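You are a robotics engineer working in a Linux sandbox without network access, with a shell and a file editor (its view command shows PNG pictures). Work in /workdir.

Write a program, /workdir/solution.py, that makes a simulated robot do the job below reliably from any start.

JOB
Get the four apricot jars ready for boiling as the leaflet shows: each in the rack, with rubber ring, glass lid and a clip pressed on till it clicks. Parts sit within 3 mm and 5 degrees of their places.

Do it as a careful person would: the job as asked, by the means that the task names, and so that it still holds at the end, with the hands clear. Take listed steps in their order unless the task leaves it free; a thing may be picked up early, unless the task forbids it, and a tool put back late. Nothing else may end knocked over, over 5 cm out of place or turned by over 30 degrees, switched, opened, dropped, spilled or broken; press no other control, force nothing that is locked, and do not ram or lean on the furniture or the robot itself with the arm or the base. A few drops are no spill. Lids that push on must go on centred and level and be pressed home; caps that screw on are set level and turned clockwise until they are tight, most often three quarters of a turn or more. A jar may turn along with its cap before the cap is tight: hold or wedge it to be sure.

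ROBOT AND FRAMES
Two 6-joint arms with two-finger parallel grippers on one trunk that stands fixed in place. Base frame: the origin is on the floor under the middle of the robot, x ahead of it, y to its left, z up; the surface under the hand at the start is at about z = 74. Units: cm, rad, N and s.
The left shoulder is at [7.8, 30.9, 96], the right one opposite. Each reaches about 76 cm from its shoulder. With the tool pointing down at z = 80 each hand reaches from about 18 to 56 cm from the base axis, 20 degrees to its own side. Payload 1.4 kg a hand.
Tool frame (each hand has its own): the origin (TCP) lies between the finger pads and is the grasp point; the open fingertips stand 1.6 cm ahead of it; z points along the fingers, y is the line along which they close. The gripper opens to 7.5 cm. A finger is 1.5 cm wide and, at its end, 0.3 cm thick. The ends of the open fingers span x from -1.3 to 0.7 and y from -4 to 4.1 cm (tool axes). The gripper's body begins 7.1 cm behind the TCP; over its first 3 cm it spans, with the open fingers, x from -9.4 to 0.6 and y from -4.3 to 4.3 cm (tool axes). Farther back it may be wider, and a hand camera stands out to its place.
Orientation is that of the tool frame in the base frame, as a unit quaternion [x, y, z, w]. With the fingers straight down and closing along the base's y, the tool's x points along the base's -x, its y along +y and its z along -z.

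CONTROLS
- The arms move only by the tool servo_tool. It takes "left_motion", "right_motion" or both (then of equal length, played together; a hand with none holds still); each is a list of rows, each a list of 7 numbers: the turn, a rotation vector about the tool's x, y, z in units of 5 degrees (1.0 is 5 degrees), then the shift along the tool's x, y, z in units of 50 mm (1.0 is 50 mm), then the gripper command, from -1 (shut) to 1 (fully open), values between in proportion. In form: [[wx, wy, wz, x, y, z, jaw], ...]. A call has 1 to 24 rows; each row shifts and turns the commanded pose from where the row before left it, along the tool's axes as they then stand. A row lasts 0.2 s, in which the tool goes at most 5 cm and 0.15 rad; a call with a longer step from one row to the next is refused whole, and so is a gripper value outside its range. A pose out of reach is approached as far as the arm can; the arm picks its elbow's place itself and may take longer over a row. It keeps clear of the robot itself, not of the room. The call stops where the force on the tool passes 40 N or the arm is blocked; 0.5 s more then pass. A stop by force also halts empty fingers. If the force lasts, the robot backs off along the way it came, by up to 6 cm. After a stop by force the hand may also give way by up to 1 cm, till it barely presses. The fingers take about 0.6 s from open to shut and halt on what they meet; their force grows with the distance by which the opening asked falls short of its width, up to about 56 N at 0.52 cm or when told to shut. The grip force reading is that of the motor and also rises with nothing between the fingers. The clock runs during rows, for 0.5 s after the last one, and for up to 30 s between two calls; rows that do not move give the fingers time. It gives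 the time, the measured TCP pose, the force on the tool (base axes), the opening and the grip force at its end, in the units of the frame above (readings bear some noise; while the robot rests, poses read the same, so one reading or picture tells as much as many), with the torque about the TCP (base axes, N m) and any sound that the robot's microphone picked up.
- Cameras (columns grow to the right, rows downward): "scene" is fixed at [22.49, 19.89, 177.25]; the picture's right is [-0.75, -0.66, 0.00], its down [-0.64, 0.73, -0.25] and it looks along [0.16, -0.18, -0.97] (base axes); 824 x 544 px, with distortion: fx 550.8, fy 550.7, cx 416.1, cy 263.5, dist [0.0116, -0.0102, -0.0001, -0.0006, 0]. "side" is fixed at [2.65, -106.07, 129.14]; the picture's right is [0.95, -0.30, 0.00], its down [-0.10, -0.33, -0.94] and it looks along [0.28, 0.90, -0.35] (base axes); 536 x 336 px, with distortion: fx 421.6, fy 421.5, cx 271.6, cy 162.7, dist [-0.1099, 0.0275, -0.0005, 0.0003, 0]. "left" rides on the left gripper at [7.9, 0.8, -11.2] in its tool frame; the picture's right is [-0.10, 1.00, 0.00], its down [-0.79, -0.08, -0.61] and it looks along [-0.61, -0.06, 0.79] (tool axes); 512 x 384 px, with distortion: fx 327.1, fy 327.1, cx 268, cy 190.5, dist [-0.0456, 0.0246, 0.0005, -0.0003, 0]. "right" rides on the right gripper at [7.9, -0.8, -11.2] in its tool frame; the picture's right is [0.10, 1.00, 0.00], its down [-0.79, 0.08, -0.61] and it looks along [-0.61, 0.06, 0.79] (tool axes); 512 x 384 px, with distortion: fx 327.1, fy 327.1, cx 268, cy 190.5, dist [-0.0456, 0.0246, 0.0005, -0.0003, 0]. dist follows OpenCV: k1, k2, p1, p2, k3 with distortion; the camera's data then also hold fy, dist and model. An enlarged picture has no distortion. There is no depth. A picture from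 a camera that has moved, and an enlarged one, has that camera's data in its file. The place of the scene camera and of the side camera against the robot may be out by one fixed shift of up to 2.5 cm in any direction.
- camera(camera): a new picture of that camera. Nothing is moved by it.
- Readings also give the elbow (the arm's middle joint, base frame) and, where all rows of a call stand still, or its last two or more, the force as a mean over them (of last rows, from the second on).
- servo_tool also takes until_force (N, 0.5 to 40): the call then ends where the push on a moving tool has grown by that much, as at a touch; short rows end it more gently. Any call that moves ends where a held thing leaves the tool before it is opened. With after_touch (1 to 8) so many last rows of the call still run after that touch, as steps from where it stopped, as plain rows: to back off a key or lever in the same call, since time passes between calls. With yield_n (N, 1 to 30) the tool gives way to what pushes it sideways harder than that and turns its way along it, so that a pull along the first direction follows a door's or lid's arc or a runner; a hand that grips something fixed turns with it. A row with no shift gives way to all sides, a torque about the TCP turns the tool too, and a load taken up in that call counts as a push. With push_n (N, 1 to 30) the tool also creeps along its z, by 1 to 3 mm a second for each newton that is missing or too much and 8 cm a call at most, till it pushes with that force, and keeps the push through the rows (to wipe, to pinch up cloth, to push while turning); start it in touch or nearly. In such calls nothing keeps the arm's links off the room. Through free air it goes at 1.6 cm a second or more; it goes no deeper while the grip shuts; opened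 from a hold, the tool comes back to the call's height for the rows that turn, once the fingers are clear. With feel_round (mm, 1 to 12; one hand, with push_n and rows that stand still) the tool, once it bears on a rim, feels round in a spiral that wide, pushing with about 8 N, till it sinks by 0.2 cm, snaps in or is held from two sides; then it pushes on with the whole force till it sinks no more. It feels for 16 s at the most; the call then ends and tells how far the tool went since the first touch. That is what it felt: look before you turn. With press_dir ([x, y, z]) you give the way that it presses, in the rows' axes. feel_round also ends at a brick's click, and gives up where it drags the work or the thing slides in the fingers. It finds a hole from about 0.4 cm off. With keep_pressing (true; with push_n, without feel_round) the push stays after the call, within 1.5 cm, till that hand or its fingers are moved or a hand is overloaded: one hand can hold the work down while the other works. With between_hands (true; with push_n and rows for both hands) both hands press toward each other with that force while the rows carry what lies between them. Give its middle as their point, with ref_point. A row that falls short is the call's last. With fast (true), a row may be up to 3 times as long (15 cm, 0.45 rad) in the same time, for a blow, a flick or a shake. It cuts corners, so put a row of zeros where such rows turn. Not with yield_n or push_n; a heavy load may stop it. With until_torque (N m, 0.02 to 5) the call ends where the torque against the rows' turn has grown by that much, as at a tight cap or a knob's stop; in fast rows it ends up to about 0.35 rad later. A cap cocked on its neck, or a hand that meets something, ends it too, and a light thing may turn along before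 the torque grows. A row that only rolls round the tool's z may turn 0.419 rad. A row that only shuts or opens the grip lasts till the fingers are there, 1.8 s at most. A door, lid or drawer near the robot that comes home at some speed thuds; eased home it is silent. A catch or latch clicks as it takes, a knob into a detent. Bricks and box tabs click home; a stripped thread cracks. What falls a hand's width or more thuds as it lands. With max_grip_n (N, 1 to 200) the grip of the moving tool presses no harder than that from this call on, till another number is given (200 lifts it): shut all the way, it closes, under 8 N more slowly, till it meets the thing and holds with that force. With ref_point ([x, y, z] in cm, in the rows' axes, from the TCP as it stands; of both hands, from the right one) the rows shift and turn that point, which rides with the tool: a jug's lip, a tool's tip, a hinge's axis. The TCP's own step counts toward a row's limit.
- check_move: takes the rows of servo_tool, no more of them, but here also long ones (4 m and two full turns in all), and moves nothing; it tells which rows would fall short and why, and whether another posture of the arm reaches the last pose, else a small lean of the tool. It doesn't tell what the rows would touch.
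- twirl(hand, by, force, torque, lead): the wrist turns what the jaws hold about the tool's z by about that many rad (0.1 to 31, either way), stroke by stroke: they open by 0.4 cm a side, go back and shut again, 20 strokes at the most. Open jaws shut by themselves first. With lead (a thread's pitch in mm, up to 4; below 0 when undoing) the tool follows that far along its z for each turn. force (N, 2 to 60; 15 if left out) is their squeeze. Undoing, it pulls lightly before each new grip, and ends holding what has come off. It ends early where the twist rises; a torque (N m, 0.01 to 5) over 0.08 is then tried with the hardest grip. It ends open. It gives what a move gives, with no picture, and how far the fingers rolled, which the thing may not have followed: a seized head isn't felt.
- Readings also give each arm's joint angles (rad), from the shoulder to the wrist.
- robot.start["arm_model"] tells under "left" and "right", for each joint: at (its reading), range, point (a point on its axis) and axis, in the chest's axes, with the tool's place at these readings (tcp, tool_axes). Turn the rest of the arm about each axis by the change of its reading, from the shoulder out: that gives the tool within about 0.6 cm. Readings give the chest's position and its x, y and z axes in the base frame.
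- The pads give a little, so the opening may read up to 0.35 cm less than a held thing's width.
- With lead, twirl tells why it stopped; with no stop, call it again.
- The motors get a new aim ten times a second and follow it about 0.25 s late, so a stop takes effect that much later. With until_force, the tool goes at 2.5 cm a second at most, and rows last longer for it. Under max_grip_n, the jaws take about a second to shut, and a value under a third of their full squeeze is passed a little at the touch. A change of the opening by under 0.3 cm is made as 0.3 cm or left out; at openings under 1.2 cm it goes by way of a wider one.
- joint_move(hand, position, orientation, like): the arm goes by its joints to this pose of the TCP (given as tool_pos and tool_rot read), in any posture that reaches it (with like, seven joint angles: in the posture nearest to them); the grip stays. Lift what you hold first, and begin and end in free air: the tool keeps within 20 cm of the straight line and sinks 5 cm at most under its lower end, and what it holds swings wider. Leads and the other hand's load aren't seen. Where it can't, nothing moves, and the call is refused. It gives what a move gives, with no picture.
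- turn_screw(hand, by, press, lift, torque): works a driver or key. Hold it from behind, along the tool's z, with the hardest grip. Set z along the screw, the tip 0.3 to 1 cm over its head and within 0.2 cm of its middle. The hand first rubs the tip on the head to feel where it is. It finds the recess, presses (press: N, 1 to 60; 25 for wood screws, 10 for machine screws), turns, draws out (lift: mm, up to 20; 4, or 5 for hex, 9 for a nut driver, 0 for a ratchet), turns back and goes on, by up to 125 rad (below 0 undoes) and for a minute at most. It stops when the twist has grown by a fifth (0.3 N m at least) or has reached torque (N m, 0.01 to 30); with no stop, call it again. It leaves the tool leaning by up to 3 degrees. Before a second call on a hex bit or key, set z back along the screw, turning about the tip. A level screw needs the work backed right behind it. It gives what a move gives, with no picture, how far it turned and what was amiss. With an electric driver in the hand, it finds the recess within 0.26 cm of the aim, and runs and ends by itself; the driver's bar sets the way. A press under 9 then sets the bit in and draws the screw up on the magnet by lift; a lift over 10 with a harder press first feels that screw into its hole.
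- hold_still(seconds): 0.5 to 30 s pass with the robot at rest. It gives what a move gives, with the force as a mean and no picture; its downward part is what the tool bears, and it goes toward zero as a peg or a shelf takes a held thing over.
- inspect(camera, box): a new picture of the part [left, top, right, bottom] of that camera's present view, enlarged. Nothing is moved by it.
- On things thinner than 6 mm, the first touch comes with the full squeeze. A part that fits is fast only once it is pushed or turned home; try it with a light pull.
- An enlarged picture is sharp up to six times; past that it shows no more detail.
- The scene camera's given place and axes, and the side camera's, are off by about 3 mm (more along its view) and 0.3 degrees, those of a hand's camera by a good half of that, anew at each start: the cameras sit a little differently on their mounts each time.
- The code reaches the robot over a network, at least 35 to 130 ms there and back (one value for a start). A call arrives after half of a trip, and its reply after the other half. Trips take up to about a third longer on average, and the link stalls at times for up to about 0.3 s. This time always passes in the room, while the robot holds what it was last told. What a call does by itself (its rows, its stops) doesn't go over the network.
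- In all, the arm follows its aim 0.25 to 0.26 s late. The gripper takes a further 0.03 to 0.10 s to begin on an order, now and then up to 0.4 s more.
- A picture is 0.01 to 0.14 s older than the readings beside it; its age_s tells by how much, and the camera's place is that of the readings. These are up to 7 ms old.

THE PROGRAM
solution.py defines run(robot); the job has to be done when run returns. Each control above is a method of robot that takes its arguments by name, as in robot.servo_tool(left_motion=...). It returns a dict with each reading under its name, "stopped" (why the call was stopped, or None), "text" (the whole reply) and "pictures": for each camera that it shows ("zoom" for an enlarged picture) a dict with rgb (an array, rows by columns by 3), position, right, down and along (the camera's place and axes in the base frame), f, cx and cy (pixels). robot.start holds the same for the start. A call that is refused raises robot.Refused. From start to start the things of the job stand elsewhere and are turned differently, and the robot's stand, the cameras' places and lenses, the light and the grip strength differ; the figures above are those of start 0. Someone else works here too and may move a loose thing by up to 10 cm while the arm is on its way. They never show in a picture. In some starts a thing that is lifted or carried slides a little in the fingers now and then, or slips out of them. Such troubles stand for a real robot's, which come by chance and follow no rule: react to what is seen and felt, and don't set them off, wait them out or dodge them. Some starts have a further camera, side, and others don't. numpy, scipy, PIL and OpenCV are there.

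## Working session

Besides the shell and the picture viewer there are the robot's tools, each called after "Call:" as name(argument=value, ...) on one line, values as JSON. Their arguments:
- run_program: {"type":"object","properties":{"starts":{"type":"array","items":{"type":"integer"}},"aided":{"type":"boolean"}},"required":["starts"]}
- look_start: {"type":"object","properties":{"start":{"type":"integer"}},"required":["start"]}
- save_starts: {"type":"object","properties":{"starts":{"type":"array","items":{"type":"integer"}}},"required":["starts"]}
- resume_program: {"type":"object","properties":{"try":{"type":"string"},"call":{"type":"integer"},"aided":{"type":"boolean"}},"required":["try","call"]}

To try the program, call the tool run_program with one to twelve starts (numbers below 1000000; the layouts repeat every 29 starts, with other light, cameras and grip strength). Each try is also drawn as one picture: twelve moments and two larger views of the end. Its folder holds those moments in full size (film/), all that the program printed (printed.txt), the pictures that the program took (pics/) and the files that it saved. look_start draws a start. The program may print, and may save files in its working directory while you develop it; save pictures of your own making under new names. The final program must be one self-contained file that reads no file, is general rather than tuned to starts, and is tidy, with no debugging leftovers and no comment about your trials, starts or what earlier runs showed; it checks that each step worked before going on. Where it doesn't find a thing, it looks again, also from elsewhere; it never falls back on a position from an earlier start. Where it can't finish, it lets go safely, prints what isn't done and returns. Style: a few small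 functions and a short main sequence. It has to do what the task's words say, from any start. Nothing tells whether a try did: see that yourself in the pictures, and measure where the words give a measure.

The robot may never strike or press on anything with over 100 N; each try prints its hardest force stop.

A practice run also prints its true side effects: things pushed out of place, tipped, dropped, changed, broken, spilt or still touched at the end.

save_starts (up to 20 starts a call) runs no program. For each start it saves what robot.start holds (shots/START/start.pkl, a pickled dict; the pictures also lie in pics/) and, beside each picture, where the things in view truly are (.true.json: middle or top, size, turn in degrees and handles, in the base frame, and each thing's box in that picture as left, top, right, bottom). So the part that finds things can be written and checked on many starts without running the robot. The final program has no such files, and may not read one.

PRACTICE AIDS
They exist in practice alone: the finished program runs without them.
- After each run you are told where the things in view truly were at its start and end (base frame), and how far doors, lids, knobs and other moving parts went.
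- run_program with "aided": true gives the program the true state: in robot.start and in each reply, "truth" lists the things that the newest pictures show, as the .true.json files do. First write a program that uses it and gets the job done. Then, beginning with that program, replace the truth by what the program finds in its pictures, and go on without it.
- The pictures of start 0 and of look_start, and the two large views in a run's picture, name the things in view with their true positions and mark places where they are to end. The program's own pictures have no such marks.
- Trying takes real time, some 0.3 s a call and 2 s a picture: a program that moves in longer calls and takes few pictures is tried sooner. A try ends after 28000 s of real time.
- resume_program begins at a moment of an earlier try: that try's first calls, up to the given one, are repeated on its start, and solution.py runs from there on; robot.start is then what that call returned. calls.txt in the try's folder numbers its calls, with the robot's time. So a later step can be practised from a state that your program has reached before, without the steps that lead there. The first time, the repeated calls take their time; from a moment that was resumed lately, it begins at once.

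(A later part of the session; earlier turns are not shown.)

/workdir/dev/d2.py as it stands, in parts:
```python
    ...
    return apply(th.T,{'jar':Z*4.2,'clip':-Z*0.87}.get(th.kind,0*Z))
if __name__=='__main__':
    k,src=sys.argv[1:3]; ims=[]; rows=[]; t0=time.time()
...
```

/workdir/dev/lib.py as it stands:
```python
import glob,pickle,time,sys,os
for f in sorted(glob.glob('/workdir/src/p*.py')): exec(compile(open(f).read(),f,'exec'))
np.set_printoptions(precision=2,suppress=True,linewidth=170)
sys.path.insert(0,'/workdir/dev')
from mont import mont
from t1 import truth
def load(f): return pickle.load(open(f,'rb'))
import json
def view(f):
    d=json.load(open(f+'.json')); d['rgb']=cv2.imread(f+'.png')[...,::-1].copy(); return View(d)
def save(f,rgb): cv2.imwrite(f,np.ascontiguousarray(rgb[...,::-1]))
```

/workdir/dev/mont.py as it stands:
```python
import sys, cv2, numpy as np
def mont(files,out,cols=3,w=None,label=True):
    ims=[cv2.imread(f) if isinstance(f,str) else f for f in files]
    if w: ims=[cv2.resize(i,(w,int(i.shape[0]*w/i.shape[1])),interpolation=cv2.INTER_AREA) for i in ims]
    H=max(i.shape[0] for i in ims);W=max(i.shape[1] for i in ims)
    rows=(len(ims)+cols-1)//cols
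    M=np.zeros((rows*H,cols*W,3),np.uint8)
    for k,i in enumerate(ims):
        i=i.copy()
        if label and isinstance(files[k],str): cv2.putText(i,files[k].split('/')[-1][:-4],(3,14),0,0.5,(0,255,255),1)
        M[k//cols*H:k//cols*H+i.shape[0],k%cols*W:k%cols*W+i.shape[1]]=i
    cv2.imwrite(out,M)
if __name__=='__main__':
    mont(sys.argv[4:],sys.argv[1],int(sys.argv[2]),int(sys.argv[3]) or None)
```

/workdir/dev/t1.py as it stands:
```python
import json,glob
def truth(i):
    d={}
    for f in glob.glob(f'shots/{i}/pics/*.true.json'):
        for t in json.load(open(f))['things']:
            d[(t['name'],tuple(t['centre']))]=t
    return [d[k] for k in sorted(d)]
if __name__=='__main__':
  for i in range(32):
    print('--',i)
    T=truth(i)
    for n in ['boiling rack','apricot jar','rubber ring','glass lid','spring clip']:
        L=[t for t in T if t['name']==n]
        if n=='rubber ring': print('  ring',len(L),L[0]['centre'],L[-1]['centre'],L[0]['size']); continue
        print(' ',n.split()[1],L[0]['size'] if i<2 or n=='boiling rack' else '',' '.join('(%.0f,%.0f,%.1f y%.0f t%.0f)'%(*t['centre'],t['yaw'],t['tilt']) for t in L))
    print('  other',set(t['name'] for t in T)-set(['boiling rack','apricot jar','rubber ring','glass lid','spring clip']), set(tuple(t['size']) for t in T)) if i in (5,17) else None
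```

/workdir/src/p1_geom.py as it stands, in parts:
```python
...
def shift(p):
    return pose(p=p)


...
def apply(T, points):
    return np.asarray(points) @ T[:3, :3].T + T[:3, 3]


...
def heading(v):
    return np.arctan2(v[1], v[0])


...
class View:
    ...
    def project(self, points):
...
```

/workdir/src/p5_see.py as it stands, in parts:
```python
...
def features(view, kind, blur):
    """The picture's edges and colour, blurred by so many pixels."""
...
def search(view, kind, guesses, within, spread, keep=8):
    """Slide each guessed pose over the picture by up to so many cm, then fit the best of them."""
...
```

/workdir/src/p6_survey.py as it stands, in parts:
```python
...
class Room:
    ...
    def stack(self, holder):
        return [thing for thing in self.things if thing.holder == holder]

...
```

```bash
cd /workdir; head -30 runs/027_start1/log.txt | cut -c1-200; head -90 runs/027_start8/log.txt | cut -c1-200
```

```text
   7 rack [47.92 18.91 74.9 ] 92.3 [-0.28  0.71  0.  ]
  23 SURVEY [('jar', 4, 0), ('ring', 4, 0), ('lid', 4, 0), ('clip', 4, 0)]
  24 fingers left 0.79 [ 0.32 -0.11 -0.19]
  26   cal left [41. 22. 95.] [-0.31  0.74  0.08] [-1.12 -1.56 -0.36] fit [0.]
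  27 Traceback (most recent call last):
  File "/workdir/dev/harness.py", line 88, in run
    try: G['run'](robot)
         ~~~~~~~~^^^^^^^
  File "/workdir/src/p9_main.py", line 22, in run
    prepare(room)
    ~~~~~~~^^^^^^
  File "/workdir/src/p9_main.py", line 16, in prepare
    calibrate(room, room.left, 7)
    ~~~~~~~~~^^^^^^^^^^^^^^^^^^^^
  File "/workdir/src/p8_skills.py", line 50, in calibrate
    travel(room, arm, T)
    ~~~~~~^^^^^^^^^^^^^^
  File "/workdir/src/p7_plan.py", line 224, in travel
    raise Trouble("the %s hand was held up on its way" % arm.side)
lib.Trouble: the left hand was held up on its way

  27 END t 26 cpu 7 wall 44
   7 rack [50.82 13.21 74.9 ] 90.6 [-0.98  0.71  0.  ]
  18   id lid True s0.36 [47.38 -5.44 75.36] tilt 3 err [ 0.16  0.05 -0.16] 0
  19   id lid True s0.37 [39.58 -5.56 75.37] tilt 4 err [ 0.15  0.03 -0.15] 0
  20   id clip True s0.31 [ 44.18 -13.52  75.62] tilt 85 err [ 0.48 -0.63 -0.03] 90
  21   id clip True s0.64 [ 39.79 -21.3   74.55] tilt 85 err [ 0.49 -0.36 -1.  ] 85
  23   id clip True s0.38 [ 36.49 -12.73  75.43] tilt 88 err [ 0.18 -0.03 -0.19] 90
  23 SURVEY [('jar', 4, 0), ('ring', 4, 0), ('lid', 4, 0), ('clip', 4, 0)]
  24 fingers left 0.82 [ 0.12 -0.03 -0.37]
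  26   cal left [36. 17. 95.] [-1.19 -0.17  0.19] [ 2.56 -5.23 -0.49] fit [0.2]
  28   cal left [25. 28. 96.] [-0.27 -0.16  0.69] [-0.54 -0.5   0.96] fit [0.9 0.9]
  30   cal left [21. 13. 95.] [-0.21  0.04 -0.19] [-0.7   0.92  0.3 ] fit [1.4 1.1 0.6]
  32   cal left [36. 39. 95.] [-0.11  0.02  0.02] [0.33 0.32 0.03] fit [1.6 0.8 1.1 1.1]
  34   cal left [38. 17. 88.] [-0.05  0.01  0.04] [0.19 0.01 0.09] fit [1.7 0.9 1.7 1.1 1.1]
  36   cal left [30. -8. 88.] [ 0.08  0.11 -0.43] [ 0.15 -0.66 -0.14] fit [2.9 2.1 3.  2.1 1.3 2.9]
  38   cal left [22.  5. 95.] [ 0.    0.08 -0.22] [-0.45  0.32 -0.26] fit [2.9 3.1 3.8 2.5 1.1 3.5 2.9]
  40 fingers right 0.80 [ 0.13 -0.06 -0.08]
  43   cal right [40.  3. 95.] [-0.61 -0.32 -0.51] [ 0.47  2.89 -0.66] fit [0.]
  45   cal right [30. -8. 88.] [ 0.06  0.12 -0.11] [-0.32 -0.19 -0.33] fit [0.8 0.7]
  47   cal right [22.  5. 95.] [-0.11 -0.03 -0.28] [ 0.38 -0.02 -0.5 ] fit [1.3 0.8 1.1]
  49   cal right [ 43. -16.  95.] [0.01 0.08 0.51] [ 0.32 -0.51 -0.2 ] fit [1.5 0.8 4.3 4.3]
  51   cal right [41.  3. 88.] [ 0.   -0.01  0.03] [-0.19  0.14  0.1 ] fit [1.5 0.9 4.6 4.2 1.4]
  53 PLAN jar 0 left [31.7 35.4 79.6] tilt 1 yaw 12 lean 32 r9.4 to [55.9  8.3 74.9] yaw -29 lean 32 t 77 cpu 9
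  56   see approach   jar  s0.29 d [-0.15  0.43 -0.17] r2 tilt 1.1 err [-0.26  0.23  0.04] T 0 NONE
  56 TROUBLE/PRINT a jar is not where it was seen
  61 rack [50.81 13.21 74.9 ] 90.6 [-0.98  0.71  0.  ]
  72   id lid True s0.36 [47.38 -5.44 75.37] tilt 3 err [ 0.16  0.06 -0.15] 0
  73   id lid True s0.37 [39.58 -5.56 75.37] tilt 4 err [ 0.15  0.04 -0.15] 0
  74   id clip True s0.30 [ 44.27 -13.33  75.53] tilt 97 err [ 0.56 -0.43  0.01] 90
  75   id clip True s0.64 [ 39.79 -21.29  74.59] tilt 85 err [ 0.48 -0.35 -0.96] 85
  77   id clip True s0.37 [ 36.49 -12.73  75.42] tilt 88 err [ 0.18 -0.03 -0.2 ] 90
  77 SURVEY [('jar', 4, 0), ('ring', 4, 0), ('lid', 4, 0), ('clip', 4, 0)]
  77 PLAN jar 0 left [31.7 35.4 79.6] tilt 1 yaw 12 lean 32 r9.5 to [55.9  8.3 74.9] yaw -29 lean 32 t 90 cpu 16
  80   see approach   jar  s0.29 d [-0.24  0.41 -0.16] r2 tilt 1.2 err [-0.33  0.21  0.07] T 0 NONE
  80 TROUBLE/PRINT a jar is not where it was seen
  85 rack [50.81 13.21 74.9 ] 90.6 [-0.98  0.71  0.  ]
  96   id lid True s0.37 [39.58 -5.55 75.4 ] tilt 4 err [ 0.15  0.04 -0.12] 0
  97   id lid True s0.37 [47.37 -5.43 75.39] tilt 3 err [ 0.14  0.06 -0.13] 0
  98   id clip True s0.31 [ 44.2  -13.48  75.58] tilt 89 err [ 0.49 -0.59 -0.03] 90
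  99   id clip True s0.64 [ 39.79 -21.28  74.6 ] tilt 85 err [ 0.48 -0.35 -0.95] 85
 101   id clip True s0.38 [ 36.48 -12.72  75.47] tilt 88 err [ 0.17 -0.02 -0.15] 90
 101 SURVEY [('jar', 4, 0), ('ring', 4, 0), ('lid', 4, 0), ('clip', 4, 0)]
 101 PLAN jar 0 left [39.5 35.  79.2] tilt 1 yaw 27 lean 32 r9.6 to [55.9  8.3 74.9] yaw -14 lean 32 t 110 cpu 22
 104   see approach   jar  s0.32 d [-0.12  0.32  0.06] r1 tilt 0.7 err [-0.18  0.31 -0.17] T 0 
 110   lowered miss [ 0.04 -0.01 -0.03] [-1.  -1.2  0.1] F [-0.2, 0.9, -0.5]
 111   hold left 5.62 miss [-0.03  0.02 -0.06]
 116   see check_load jar  s0.28 d [ 0.25 -0.1  -0.01] r3 tilt 0.8 err [ 0.6   0.05 -0.02] T 1 NONE
 116 TROUBLE/PRINT a jar has slipped in the fingers
 126 rack [50.81 13.21 74.9 ] 90.6 [-0.98  0.71  0.  ]
 137   id lid True s0.36 [39.58 -5.55 75.38] tilt 4 err [ 0.16  0.04 -0.14] 0
 138   id lid True s0.36 [47.38 -5.44 75.36] tilt 3 err [ 0.16  0.05 -0.16] 0
 139   id clip True s0.33 [ 44.2  -13.52  75.58] tilt 86 err [ 0.49 -0.63 -0.06] 90
 140   id clip True s0.63 [ 39.78 -21.27  74.62] tilt 85 err [ 0.47 -0.33 -0.93] 85
 142   id clip True s0.38 [ 36.48 -12.72  75.47] tilt 88 err [ 0.17 -0.02 -0.15] 90
 142 SURVEY [('jar', 4, 0), ('ring', 4, 0), ('lid', 4, 0), ('clip', 4, 0)]
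 142 PLAN jar 0 left [31.7 35.4 79.6] tilt 1 yaw 2 lean 32 r9.9 to [55.9  8.3 74.9] yaw -44 lean 32 t 160 cpu 30
 145   see approach   jar  s0.24 d [-0.1   0.3  -0.22] r1 tilt 0.6 err [-0.18  0.12 -0.03] T 0 NONE
 145 TROUBLE/PRINT a jar is not where it was seen
 150 rack [50.82 13.21 74.9 ] 90.6 [-0.98  0.71  0.  ]
 161   id lid True s0.37 [39.57 -5.55 75.41] tilt 4 err [ 0.15  0.05 -0.11] 0
 162   id lid True s0.37 [47.37 -5.44 75.38] tilt 3 err [ 0.15  0.06 -0.14] 0
 163   id clip True s0.31 [ 44.19 -13.52  75.54] tilt 87 err [ 0.49 -0.63 -0.09] 90
 164   id clip True s0.63 [ 39.77 -21.24  74.72] tilt 85 err [ 0.46 -0.3  -0.83] 85
 166   id clip True s0.38 [ 36.48 -12.71  75.47] tilt 89 err [ 0.16 -0.01 -0.14] 90
 166 SURVEY [('jar', 4, 0), ('ring', 4, 0), ('lid', 4, 0), ('clip', 4, 0)]
 166 PLAN jar 0 left [34.9  9.4 78.4] tilt 1 yaw -30 lean 32 r10.2 to [55.9  8.3 74.9] yaw -29 lean 32 t 181 cpu 37
 170   see approach   jar  s0.26 d [-0.03 -0.16  0.23] r2 tilt 1.0 err [ 0.13 -0.26 -0.01] T 0 NONE
 170 TROUBLE/PRINT a jar is not where it was seen
 176 rack [50.81 13.21 74.9 ] 90.6 [-0.98  0.71  0.  ]
 187   id lid True s0.37 [39.58 -5.55 75.39] tilt 3 err [ 0.16  0.05 -0.13] 0
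 188   id lid True s0.36 [47.37 -5.43 75.39] tilt 3 err [ 0.15  0.07 -0.13] 0
 189   id clip True s0.32 [ 44.19 -13.49  75.61] tilt 87 err [ 0.48 -0.6  -0.02] 90
 190   id clip True s0.64 [ 39.79 -21.29  74.58] tilt 85 err [ 0.48 -0.35 -0.97] 85
 192   id clip True s0.39 [ 36.49 -12.72  75.45] tilt 88 err [ 0.18 -0.02 -0.16] 90
 192 SURVEY [('jar', 4, 0), ('ring', 4, 0), ('lid', 4, 0), ('clip', 4, 0)]
 192 PLAN jar 0 left [34.9  9.4 78.4] tilt 1 yaw -58 lean 38 r10.2 to [55.9  8.3 74.9] yaw -44 lean 37 t 207 cpu 44
 196   see approach   jar  s0.23 d [ 0.13 -0.44  0.14] r3 tilt 1.5 err [ 0.25 -0.49 -0.04] T 0 NONE
 196 TROUBLE/PRINT a jar is not where it was seen
 202 rack [50.82 13.21 74.9 ] 90.6 [-0.98  0.71  0.  ]
 213   id lid True s0.36 [39.58 -5.56 75.37] tilt 4 err [ 0.16  0.03 -0.15] 0
 214   id lid True s0.36 [47.38 -5.43 75.37] tilt 3 err [ 0.15  0.06 -0.15] 0
 215   id clip True s0.31 [ 44.19 -13.51  75.6 ] tilt 86 err [ 0.49 -0.62 -0.03] 90
 216   id clip True s0.64 [ 39.78 -21.26  74.65] tilt 85 err [ 0.47 -0.32 -0.9 ] 85
 218   id clip True s0.38 [ 36.49 -12.72  75.45] tilt 88 err [ 0.18 -0.02 -0.17] 90
 218 SURVEY [('jar', 4, 0), ('ring', 4, 0), ('lid', 4, 0), ('clip', 4, 0)]
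 218 PLAN jar 0 left [34.9  9.4 78.8] tilt 1 yaw -18 lean 32 r10.4 to [55.9  8.3 74.9] yaw -29 lean 32 t 236 cpu 51
 221   see approach   jar  s0.28 d [ 0.19 -0.09 -0.26] r9 tilt 0.8 err [ 0.24 -0.18 -0.04] T 0 NONE
 221 TROUBLE/PRINT a jar is not where it was seen
 227 rack [50.81 13.21 74.9 ] 90.6 [-0.98  0.71  0.  ]
 238   id lid True s0.37 [47.39 -5.45 75.33] tilt 3 err [ 0.16  0.05 -0.19] 0
 239   id lid True s0.36 [39.58 -5.56 75.36] tilt 4 err [ 0.16  0.04 -0.16] 0
```

```bash
cd /workdir && tail -5 runs/027_start1/calls.txt | cut -c1-600; cd runs/027_start8; ls ov | grep -v _id_ | head -12; python ../../dev/mont.py ../../tmp/m.png 3 600 $(ls ov/* | grep -v _id_ | head -6); python -c "
import cv2,glob
for f in sorted(glob.glob('ov/*appr*'))[:3]: print(cv2.imread(f).shape)"; grep -n "SOUND\|STOP" log.txt | head
```

```text
23 17.6 s inspect
24 18.1 s inspect
25 23.6 s servo_tool
26 23.6 s camera
27 25.6 s servo_tool
0056_approach_jar.jpg
0080_approach_jar.jpg
0104_approach_jar.jpg
0116_check_load_jar.jpg
0145_approach_jar.jpg
0170_approach_jar.jpg
0196_approach_jar.jpg
0221_approach_jar.jpg
0246_approach_jar.jpg
0258_check_load_jar.jpg
0289_approach_jar.jpg
0314_approach_jar.jpg
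(384, 512, 3)
(384, 512, 3)
(384, 512, 3)
151: 380    SOUND heard: crash
```

View /workdir/tmp/m.png

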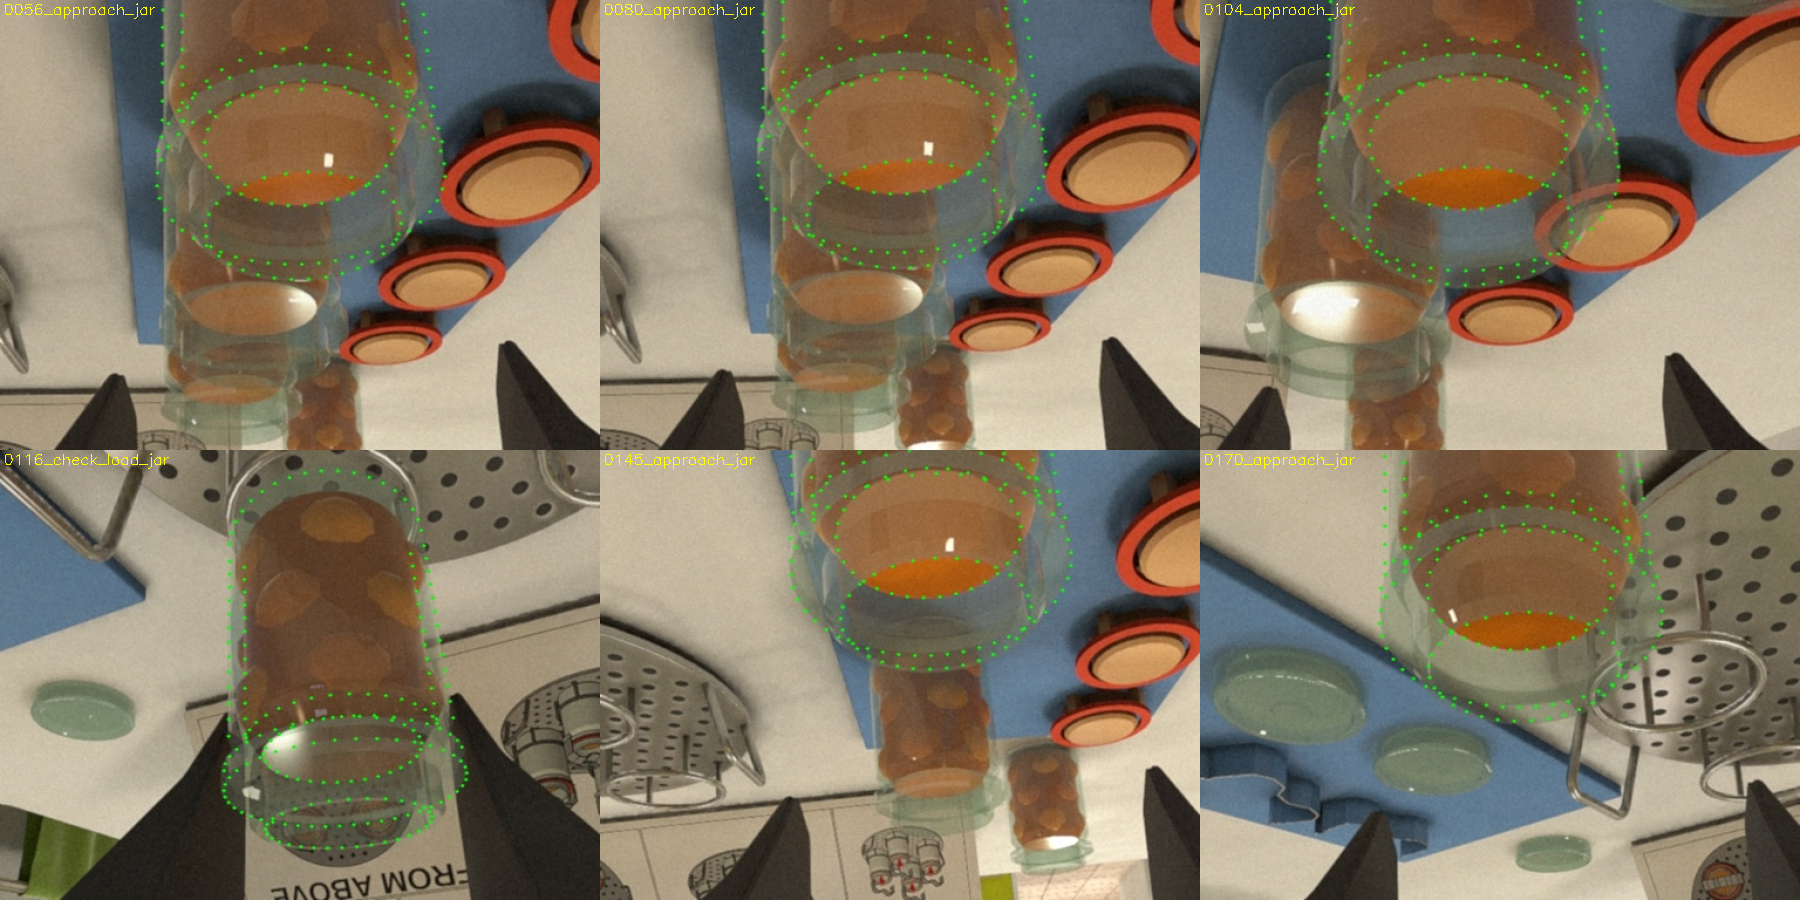

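```bash
cd /workdir/runs/027_start8; sed -n 135,153p log.txt | grep -v "  id " | cut -c1-200; ls pics | sed -n '30,60p' | tr '\n' ' '; grep -n "check_load\|seat d" log.txt | cut -c1-160; python - <<'E'
import cv2,glob,numpy as np
fs=sorted(glob.glob('pics/*.png'))
print([f for f in fs if '116' in f or '104' in f or '115' in f or '103' in f])
E
```

```text
 379 SURVEY [('jar', 3, 1), ('ring', 4, 0), ('lid', 4, 0), ('clip', 4, 0)]
 379 PLAN jar 0 left [34.9  9.4 78.4] tilt 1 yaw 14 lean 32 r10.3 to [55.9  8.3 74.9] yaw -29 lean 32 t 396 cpu 91
 380    SOUND heard: crash
 383   see approach   jar  s0.23 d [0.12 0.14 0.22] r2 tilt 0.8 err [ 0.23 -0.06 -0.02] T 0 NONE
 383 TROUBLE/PRINT a jar is not where it was seen
017_zoom.png 018_zoom.json 018_zoom.png 019_zoom.json 019_zoom.png 020_zoom.json 020_zoom.png 021_zoom.json 021_zoom.png 023_zoom.json 023_zoom.png 024_zoom.json 024_zoom.png 025_zoom.json 025_zoom.png 026_zoom.json 026_zoom.png 027_zoom.json 027_zoom.png 030_left.json 030_left.png 032_zoom.json 032_zoom.png 035_zoom.json 035_zoom.png 037_zoom.json 037_zoom.png 040_zoom.json 040_zoom.png 042_zoom.json 042_zoom.png 46: 116   see check_load jar  s0.28 d [ 0.25 -0.1  -0.01] r3 tilt 0.8 err [ 0.6   0.05 -0.02] T 1 NONE
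99: 258   see check_load jar  s0.31 d [ 0.13 -0.04 -0.07] r3 tilt 0.7 err [ 0.44 -0.04 -0.02] T 1 
132: 349   see check_load jar  s0.26 d [ 0.87 -0.8  -0.26] r3 tilt 1.1 err [ 1.24 -0.75 -0.25] T 1 NONE
398: 843   see check_load jar  s0.32 d [-0.01  0.02 -0.04] r0 tilt 0.9 err [ 0.43 -0.2  -0.06] T 1 
603:1220   see check_load jar  s0.32 d [-0.   -0.    0.02] r0 tilt 0.5 err [ 0.43  0.04 -0.03] T 1 
802:1582   see check_load jar  s0.36 d [ 0.13 -0.13 -0.06] r1 tilt 1.8 
1064:2044   see check_load jar  s0.31 d [ 0.04 -0.08  0.03] r2 tilt 0.5 err [ 0.54 -0.33  0.01] T 1 
['pics/1030_scene.png', 'pics/1031_zoom.png', 'pics/1032_zoom.png', 'pics/1033_zoom.png', 'pics/1034_zoom.png', 'pics/1035_zoom.png', 'pics/1036_zoom.png', 'pics/1037_zoom.png', 'pics/1038_zoom.png', 'pics/1039_zoom.png', 'pics/103_zoom.png', 'pics/1040_zoom.png', 'pics/1041_zoom.png', 'pics/1042_zoom.png', 'pics/1043_zoom.png', 'pics/1044_zoom.png', 'pics/1045_zoom.png', 'pics/1046_zoom.png', 'pics/1047_zoom.png', 'pics/1048_zoom.png', 'pics/104_zoom.png', 'pics/1103_zoom.png', 'pics/1104_zoom.png', 'pics/1116_zoom.png', 'pics/1150_zoom.png', 'pics/1155_scene.png', 'pics/1156_zoom.png', 'pics/1157_zoom.png', 'pics/1158_zoom.png', 'pics/1159_zoom.png', 'pics/115_zoom.png', 'pics/1160_zoom.png', 'pics/1161_zoom.png', 'pics/1162_zoom.png', 'pics/1163_zoom.png', 'pics/1164_zoom.png', 'pics/1165_zoom.png', 'pics/1166_zoom.png', 'pics/1167_zoom.png', 'pics/1168_zoom.png', 'pics/1169_zoom.png', 'pics/116_zoom.png']
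```

```bash
cd /workdir/runs/027_start8; python - <<'E'
import cv2,glob,numpy as np,json
fs=[f for f in glob.glob('pics/*_zoom.png')]
small={f:cv2.resize(cv2.imread(f),(32,24),interpolation=cv2.INTER_AREA).astype(float) for f in fs}
out={}
for o in sorted(glob.glob('ov/*_jar.jpg')):
    if '_id_' in o: continue
    s=cv2.resize(cv2.imread(o),(32,24),interpolation=cv2.INTER_AREA).astype(float)
    out[o]=min(fs,key=lambda f:np.abs(small[f]-s).mean())
json.dump(out,open('/workdir/tmp/map027.json','w'))
ims=[cv2.resize(cv2.imread(out[k]),None,fx=1.8,fy=1.8,interpolation=cv2.INTER_CUBIC) for k in ('ov/0104_approach_jar.jpg','ov/0116_check_load_jar.jpg')]
cv2.imwrite('/workdir/tmp/m.png',np.hstack(ims)); print(len(out))
E
```

```text
67
```

View /workdir/tmp/m.png

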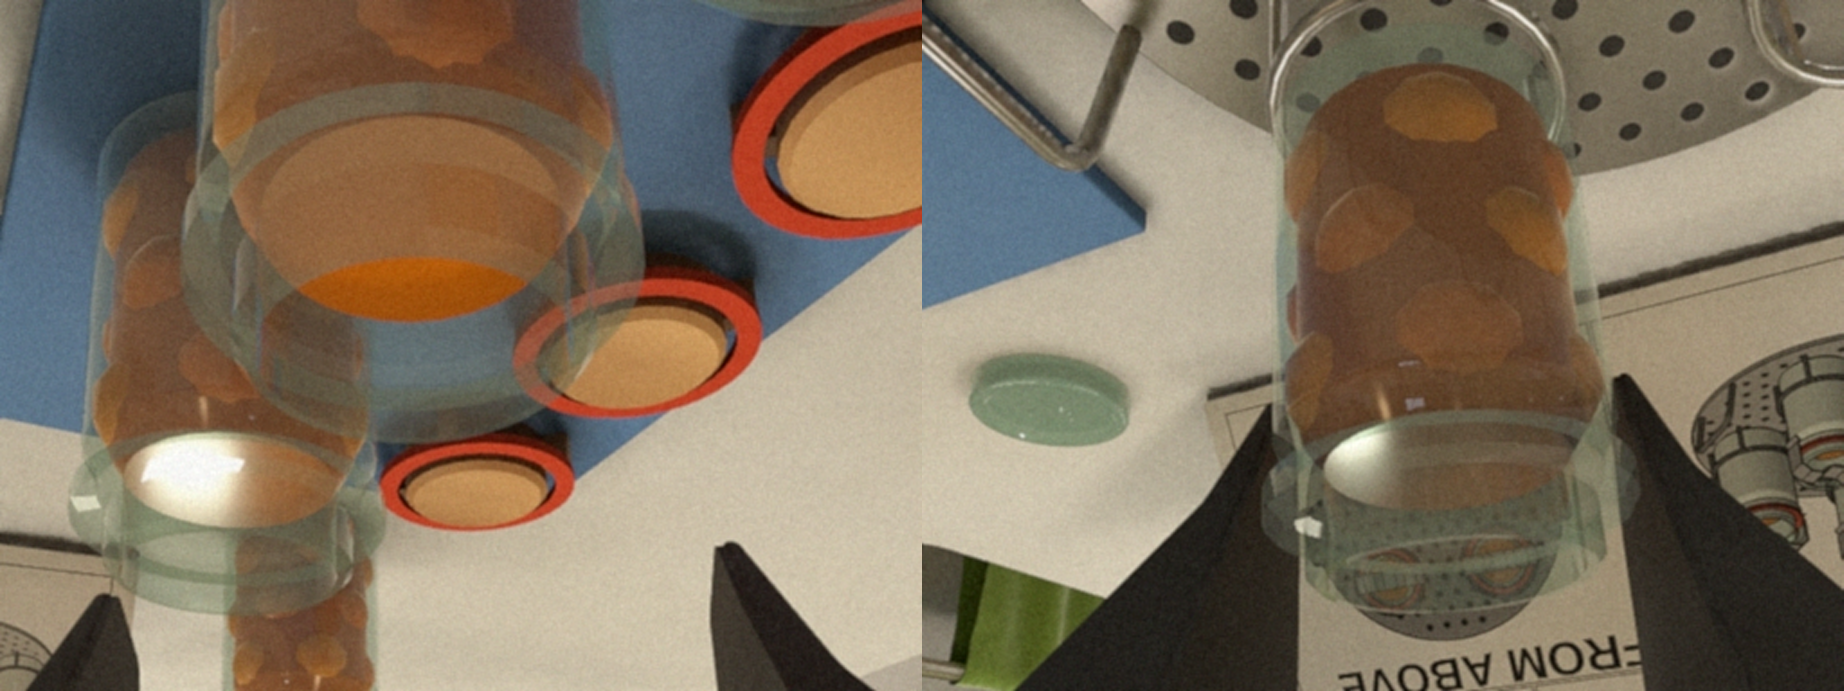

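```bash
cd /workdir && cat > dev/j1.py <<'E'
from lib import *
M=json.load(open('/workdir/tmp/map027.json')); rb=load('/workdir/shots/8/start.pkl')
class Rob: start=rb
arm=Arm(Rob,'left'); mount=inv(shift([0.12,-0.03,-0.37]))@arm.mount
def cases():
    for o,f in M.items():
        v=view('/workdir/runs/027_start8/'+f[:-4]); tool=v.given@inv(mount)
        yield o,v,tool,shift(tool[:3,3]-Z*(6.6+6*('appr' in o)))
if __name__=='__main__':
    R,Zs=np.arange(1.6,3.2,0.02),np.arange(-0.5,9,0.03); H={}
    for o,v,tool,T in list(cases()):
        key='appr' if 'appr' in o else 'load'
        if key=='appr' and len(H.get(key,[]))>14: continue
        th=search(v,'jar',[T],1.0,[0.03]*3+[0.4]*3) if key=='appr' else fit(v,'jar',T,[0.02,0.06,0.02,0.3,0.06,0.3],tool[:3,:3])
        print(o,'%.2f'%th.score,(th.T[:3,3]+th.T[:3,2]*6.6-T[:3,3]-Z*6.6)@tool[:3,:3],'%.1f'%(th.tilt/DEG))
        F=features(v,'jar',0.7); eye=apply(inv(th.T),v.T[:3,3]); out=[]
        for half in (0,np.pi):
            a=heading(eye)+half+np.linspace(-1.3,1.3,30)
            P=np.stack(np.broadcast_arrays(R[None,:,None]*np.cos(a),R[None,:,None]*np.sin(a),Zs[:,None,None]),-1); Q=P+0.01*np.stack([-np.sin(a),np.cos(a),0*a],-1)
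            p,q=v.project(apply(th.T,P)),v.project(apply(th.T,Q)); w=np.exp(2j*np.angle((q-p)@[1,1j]))
            f=cv2.remap(F,np.float32(p.reshape(len(Zs),-1,2)),None,cv2.INTER_LINEAR).reshape(p.shape[:3]+(3,))
            out.append((f[...,0]*w.real+f[...,1]*w.imag).mean(-1))
        H.setdefault(key,[]).append(np.hstack(out))
    im=np.hstack([np.mean(H[k],0) for k in H])[::-1]; im=cv2.resize(np.uint8(np.clip(im*500,0,255)),None,fx=5,fy=3,interpolation=cv2.INTER_LINEAR); im=cv2.applyColorMap(im,cv2.COLORMAP_INFERNO)
    for k in range(4):
        for r in (2.0,2.4,2.8): x=int((k*len(R)+(r-1.6)/0.02+0.5)*5); im[::4,x]=200; cv2.putText(im,str(r),(x,12),0,0.45,(255,255,255))
    for z in range(9): y=int((len(Zs)-1-(z+0.5)/0.03+0.5)*3); im[y,::4]=200; cv2.putText(im,str(z),(0,y),0,0.5,(255,255,255))
    cv2.imwrite('/workdir/tmp/m.png',im)
E
cd dev; OMP_NUM_THREADS=1 python j1.py
```

```text
ov/0056_approach_jar.jpg 0.29 [ 0.13  0.23 -0.36] 1.1
ov/0080_approach_jar.jpg 0.32 [ 0.45  0.2  -0.19] 4.7
ov/0104_approach_jar.jpg 0.33 [ 0.43  0.48 -0.31] 4.8
ov/0116_check_load_jar.jpg 0.35 [-0.16 -0.07 -0.28] 2.9
ov/0145_approach_jar.jpg 0.25 [ 1.25 -0.17 -0.28] 5.1
ov/0170_approach_jar.jpg 0.31 [ 0.51 -0.46 -0.38] 4.5
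ov/0196_approach_jar.jpg 0.30 [ 0.01 -0.81 -0.13] 4.4
ov/0221_approach_jar.jpg 0.30 [0.51 0.01 0.17] 4.3
ov/0246_approach_jar.jpg 0.32 [ 0.7   0.58 -0.05] 5.1
ov/0258_check_load_jar.jpg 0.39 [-0.13 -0.02  0.13] 5.7
ov/0289_approach_jar.jpg 0.28 [ 1.05 -0.27 -0.1 ] 4.6
ov/0314_approach_jar.jpg 0.32 [ 0.53  0.05 -0.28] 4.6
ov/0338_approach_jar.jpg 0.33 [ 0.44  0.17 -0.22] 4.7
ov/0349_check_load_jar.jpg 0.34 [ 0.23 -0.05 -0.08] 1.2
ov/0383_approach_jar.jpg 0.27 [ 0.72  1.   -0.11] 4.9
ov/0416_approach_jar.jpg 0.27 [ 0.49 -0.39 -0.22] 4.4
ov/0443_approach_jar.jpg 0.23 [ 0.77 -0.43  0.06] 5.1
ov/0477_approach_jar.jpg 0.32 [ 0.19 -0.25 -0.33] 4.7
ov/0843_check_load_jar.jpg 0.38 [ 0.2   0.01 -0.08] 0.8
ov/1220_check_load_jar.jpg 0.41 [-0.05 -0.01 -0.13] 5.8
ov/1582_check_load_jar.jpg 0.39 [-0.25 -0.03  0.09] 0.9
ov/2044_check_load_jar.jpg 0.35 [-0.21 -0.05  0.19] 2.7
```

View /workdir/tmp/m.png

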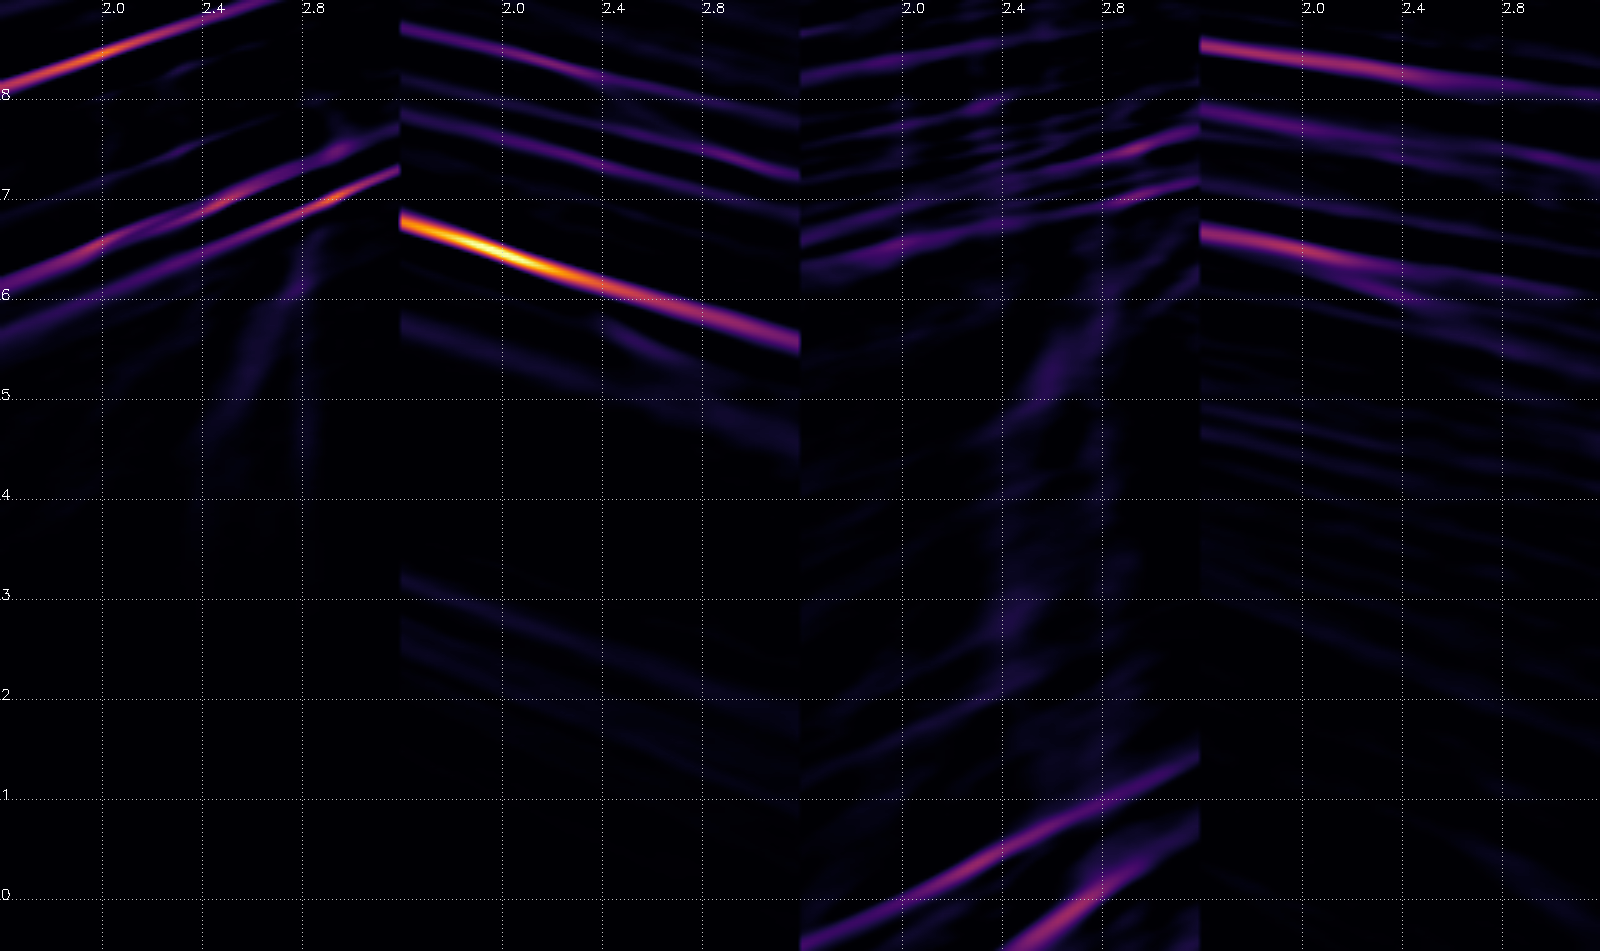

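```bash
cd /workdir/runs/027_start8; ls pics/*left.png; python ../../dev/mont.py ../../tmp/m.png 3 600 $(ls pics/*_left.png | sort -t/ -k2 -n | sed -n '2,7p'); cat ../../dev/reach.py | head -20
```

```text
pics/000_left.png
pics/030_left.png
pics/1265_left.png
pics/1627_left.png
pics/2089_left.png
pics/291_left.png
pics/887_left.png
import sys; sys.path.insert(0,'/workdir/dev')
from base import *
from t1 import truth
def mint(p,side,yaws=None):
    s=SG[side]; h=np.arctan2(p[1]+s*30,p[0]-6)
    for t in range(0,80,2):
        for y in (yaws if yaws is not None else [h]):
            if ok(pose(aim(y,D(t)),p),s,0.06): return t
    return 99
for i in range(29):
    T=truth(i); r=[t for t in T if t['name']=='boiling rack'][0]; a=D(r['yaw'])
    H=[np.array(r['centre'])*[1,1,0]+rot(Z,a)@[sx*5.1,sy*5.1,0]+[0,0,84] for sx in(-1,1) for sy in (-1,1)]
    H.sort(key=lambda p:(p[0]>r['centre'][0],p[1]))
    f=lambda n,side,z:[mint(np.r_[t['centre'][:2],z],side) for t in T if t['name']==n]
    print(i,'hold L',[mint(p,'left') for p in H],'clipb L',[mint(p,'left',[a+np.pi/2,a-np.pi/2]) for p in H],'clipa',[mint(p,'left',[a,a+np.pi]) for p in H],'R',[mint(p,'right') for p in H],'jar',f('apricot jar','left',81)[-1],'ring',f('rubber ring','left',77)[-1],'lidL',f('glass lid','left',76),'lidR',f('glass lid','right',76),'clip',max(f('spring clip','right',76)))
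```

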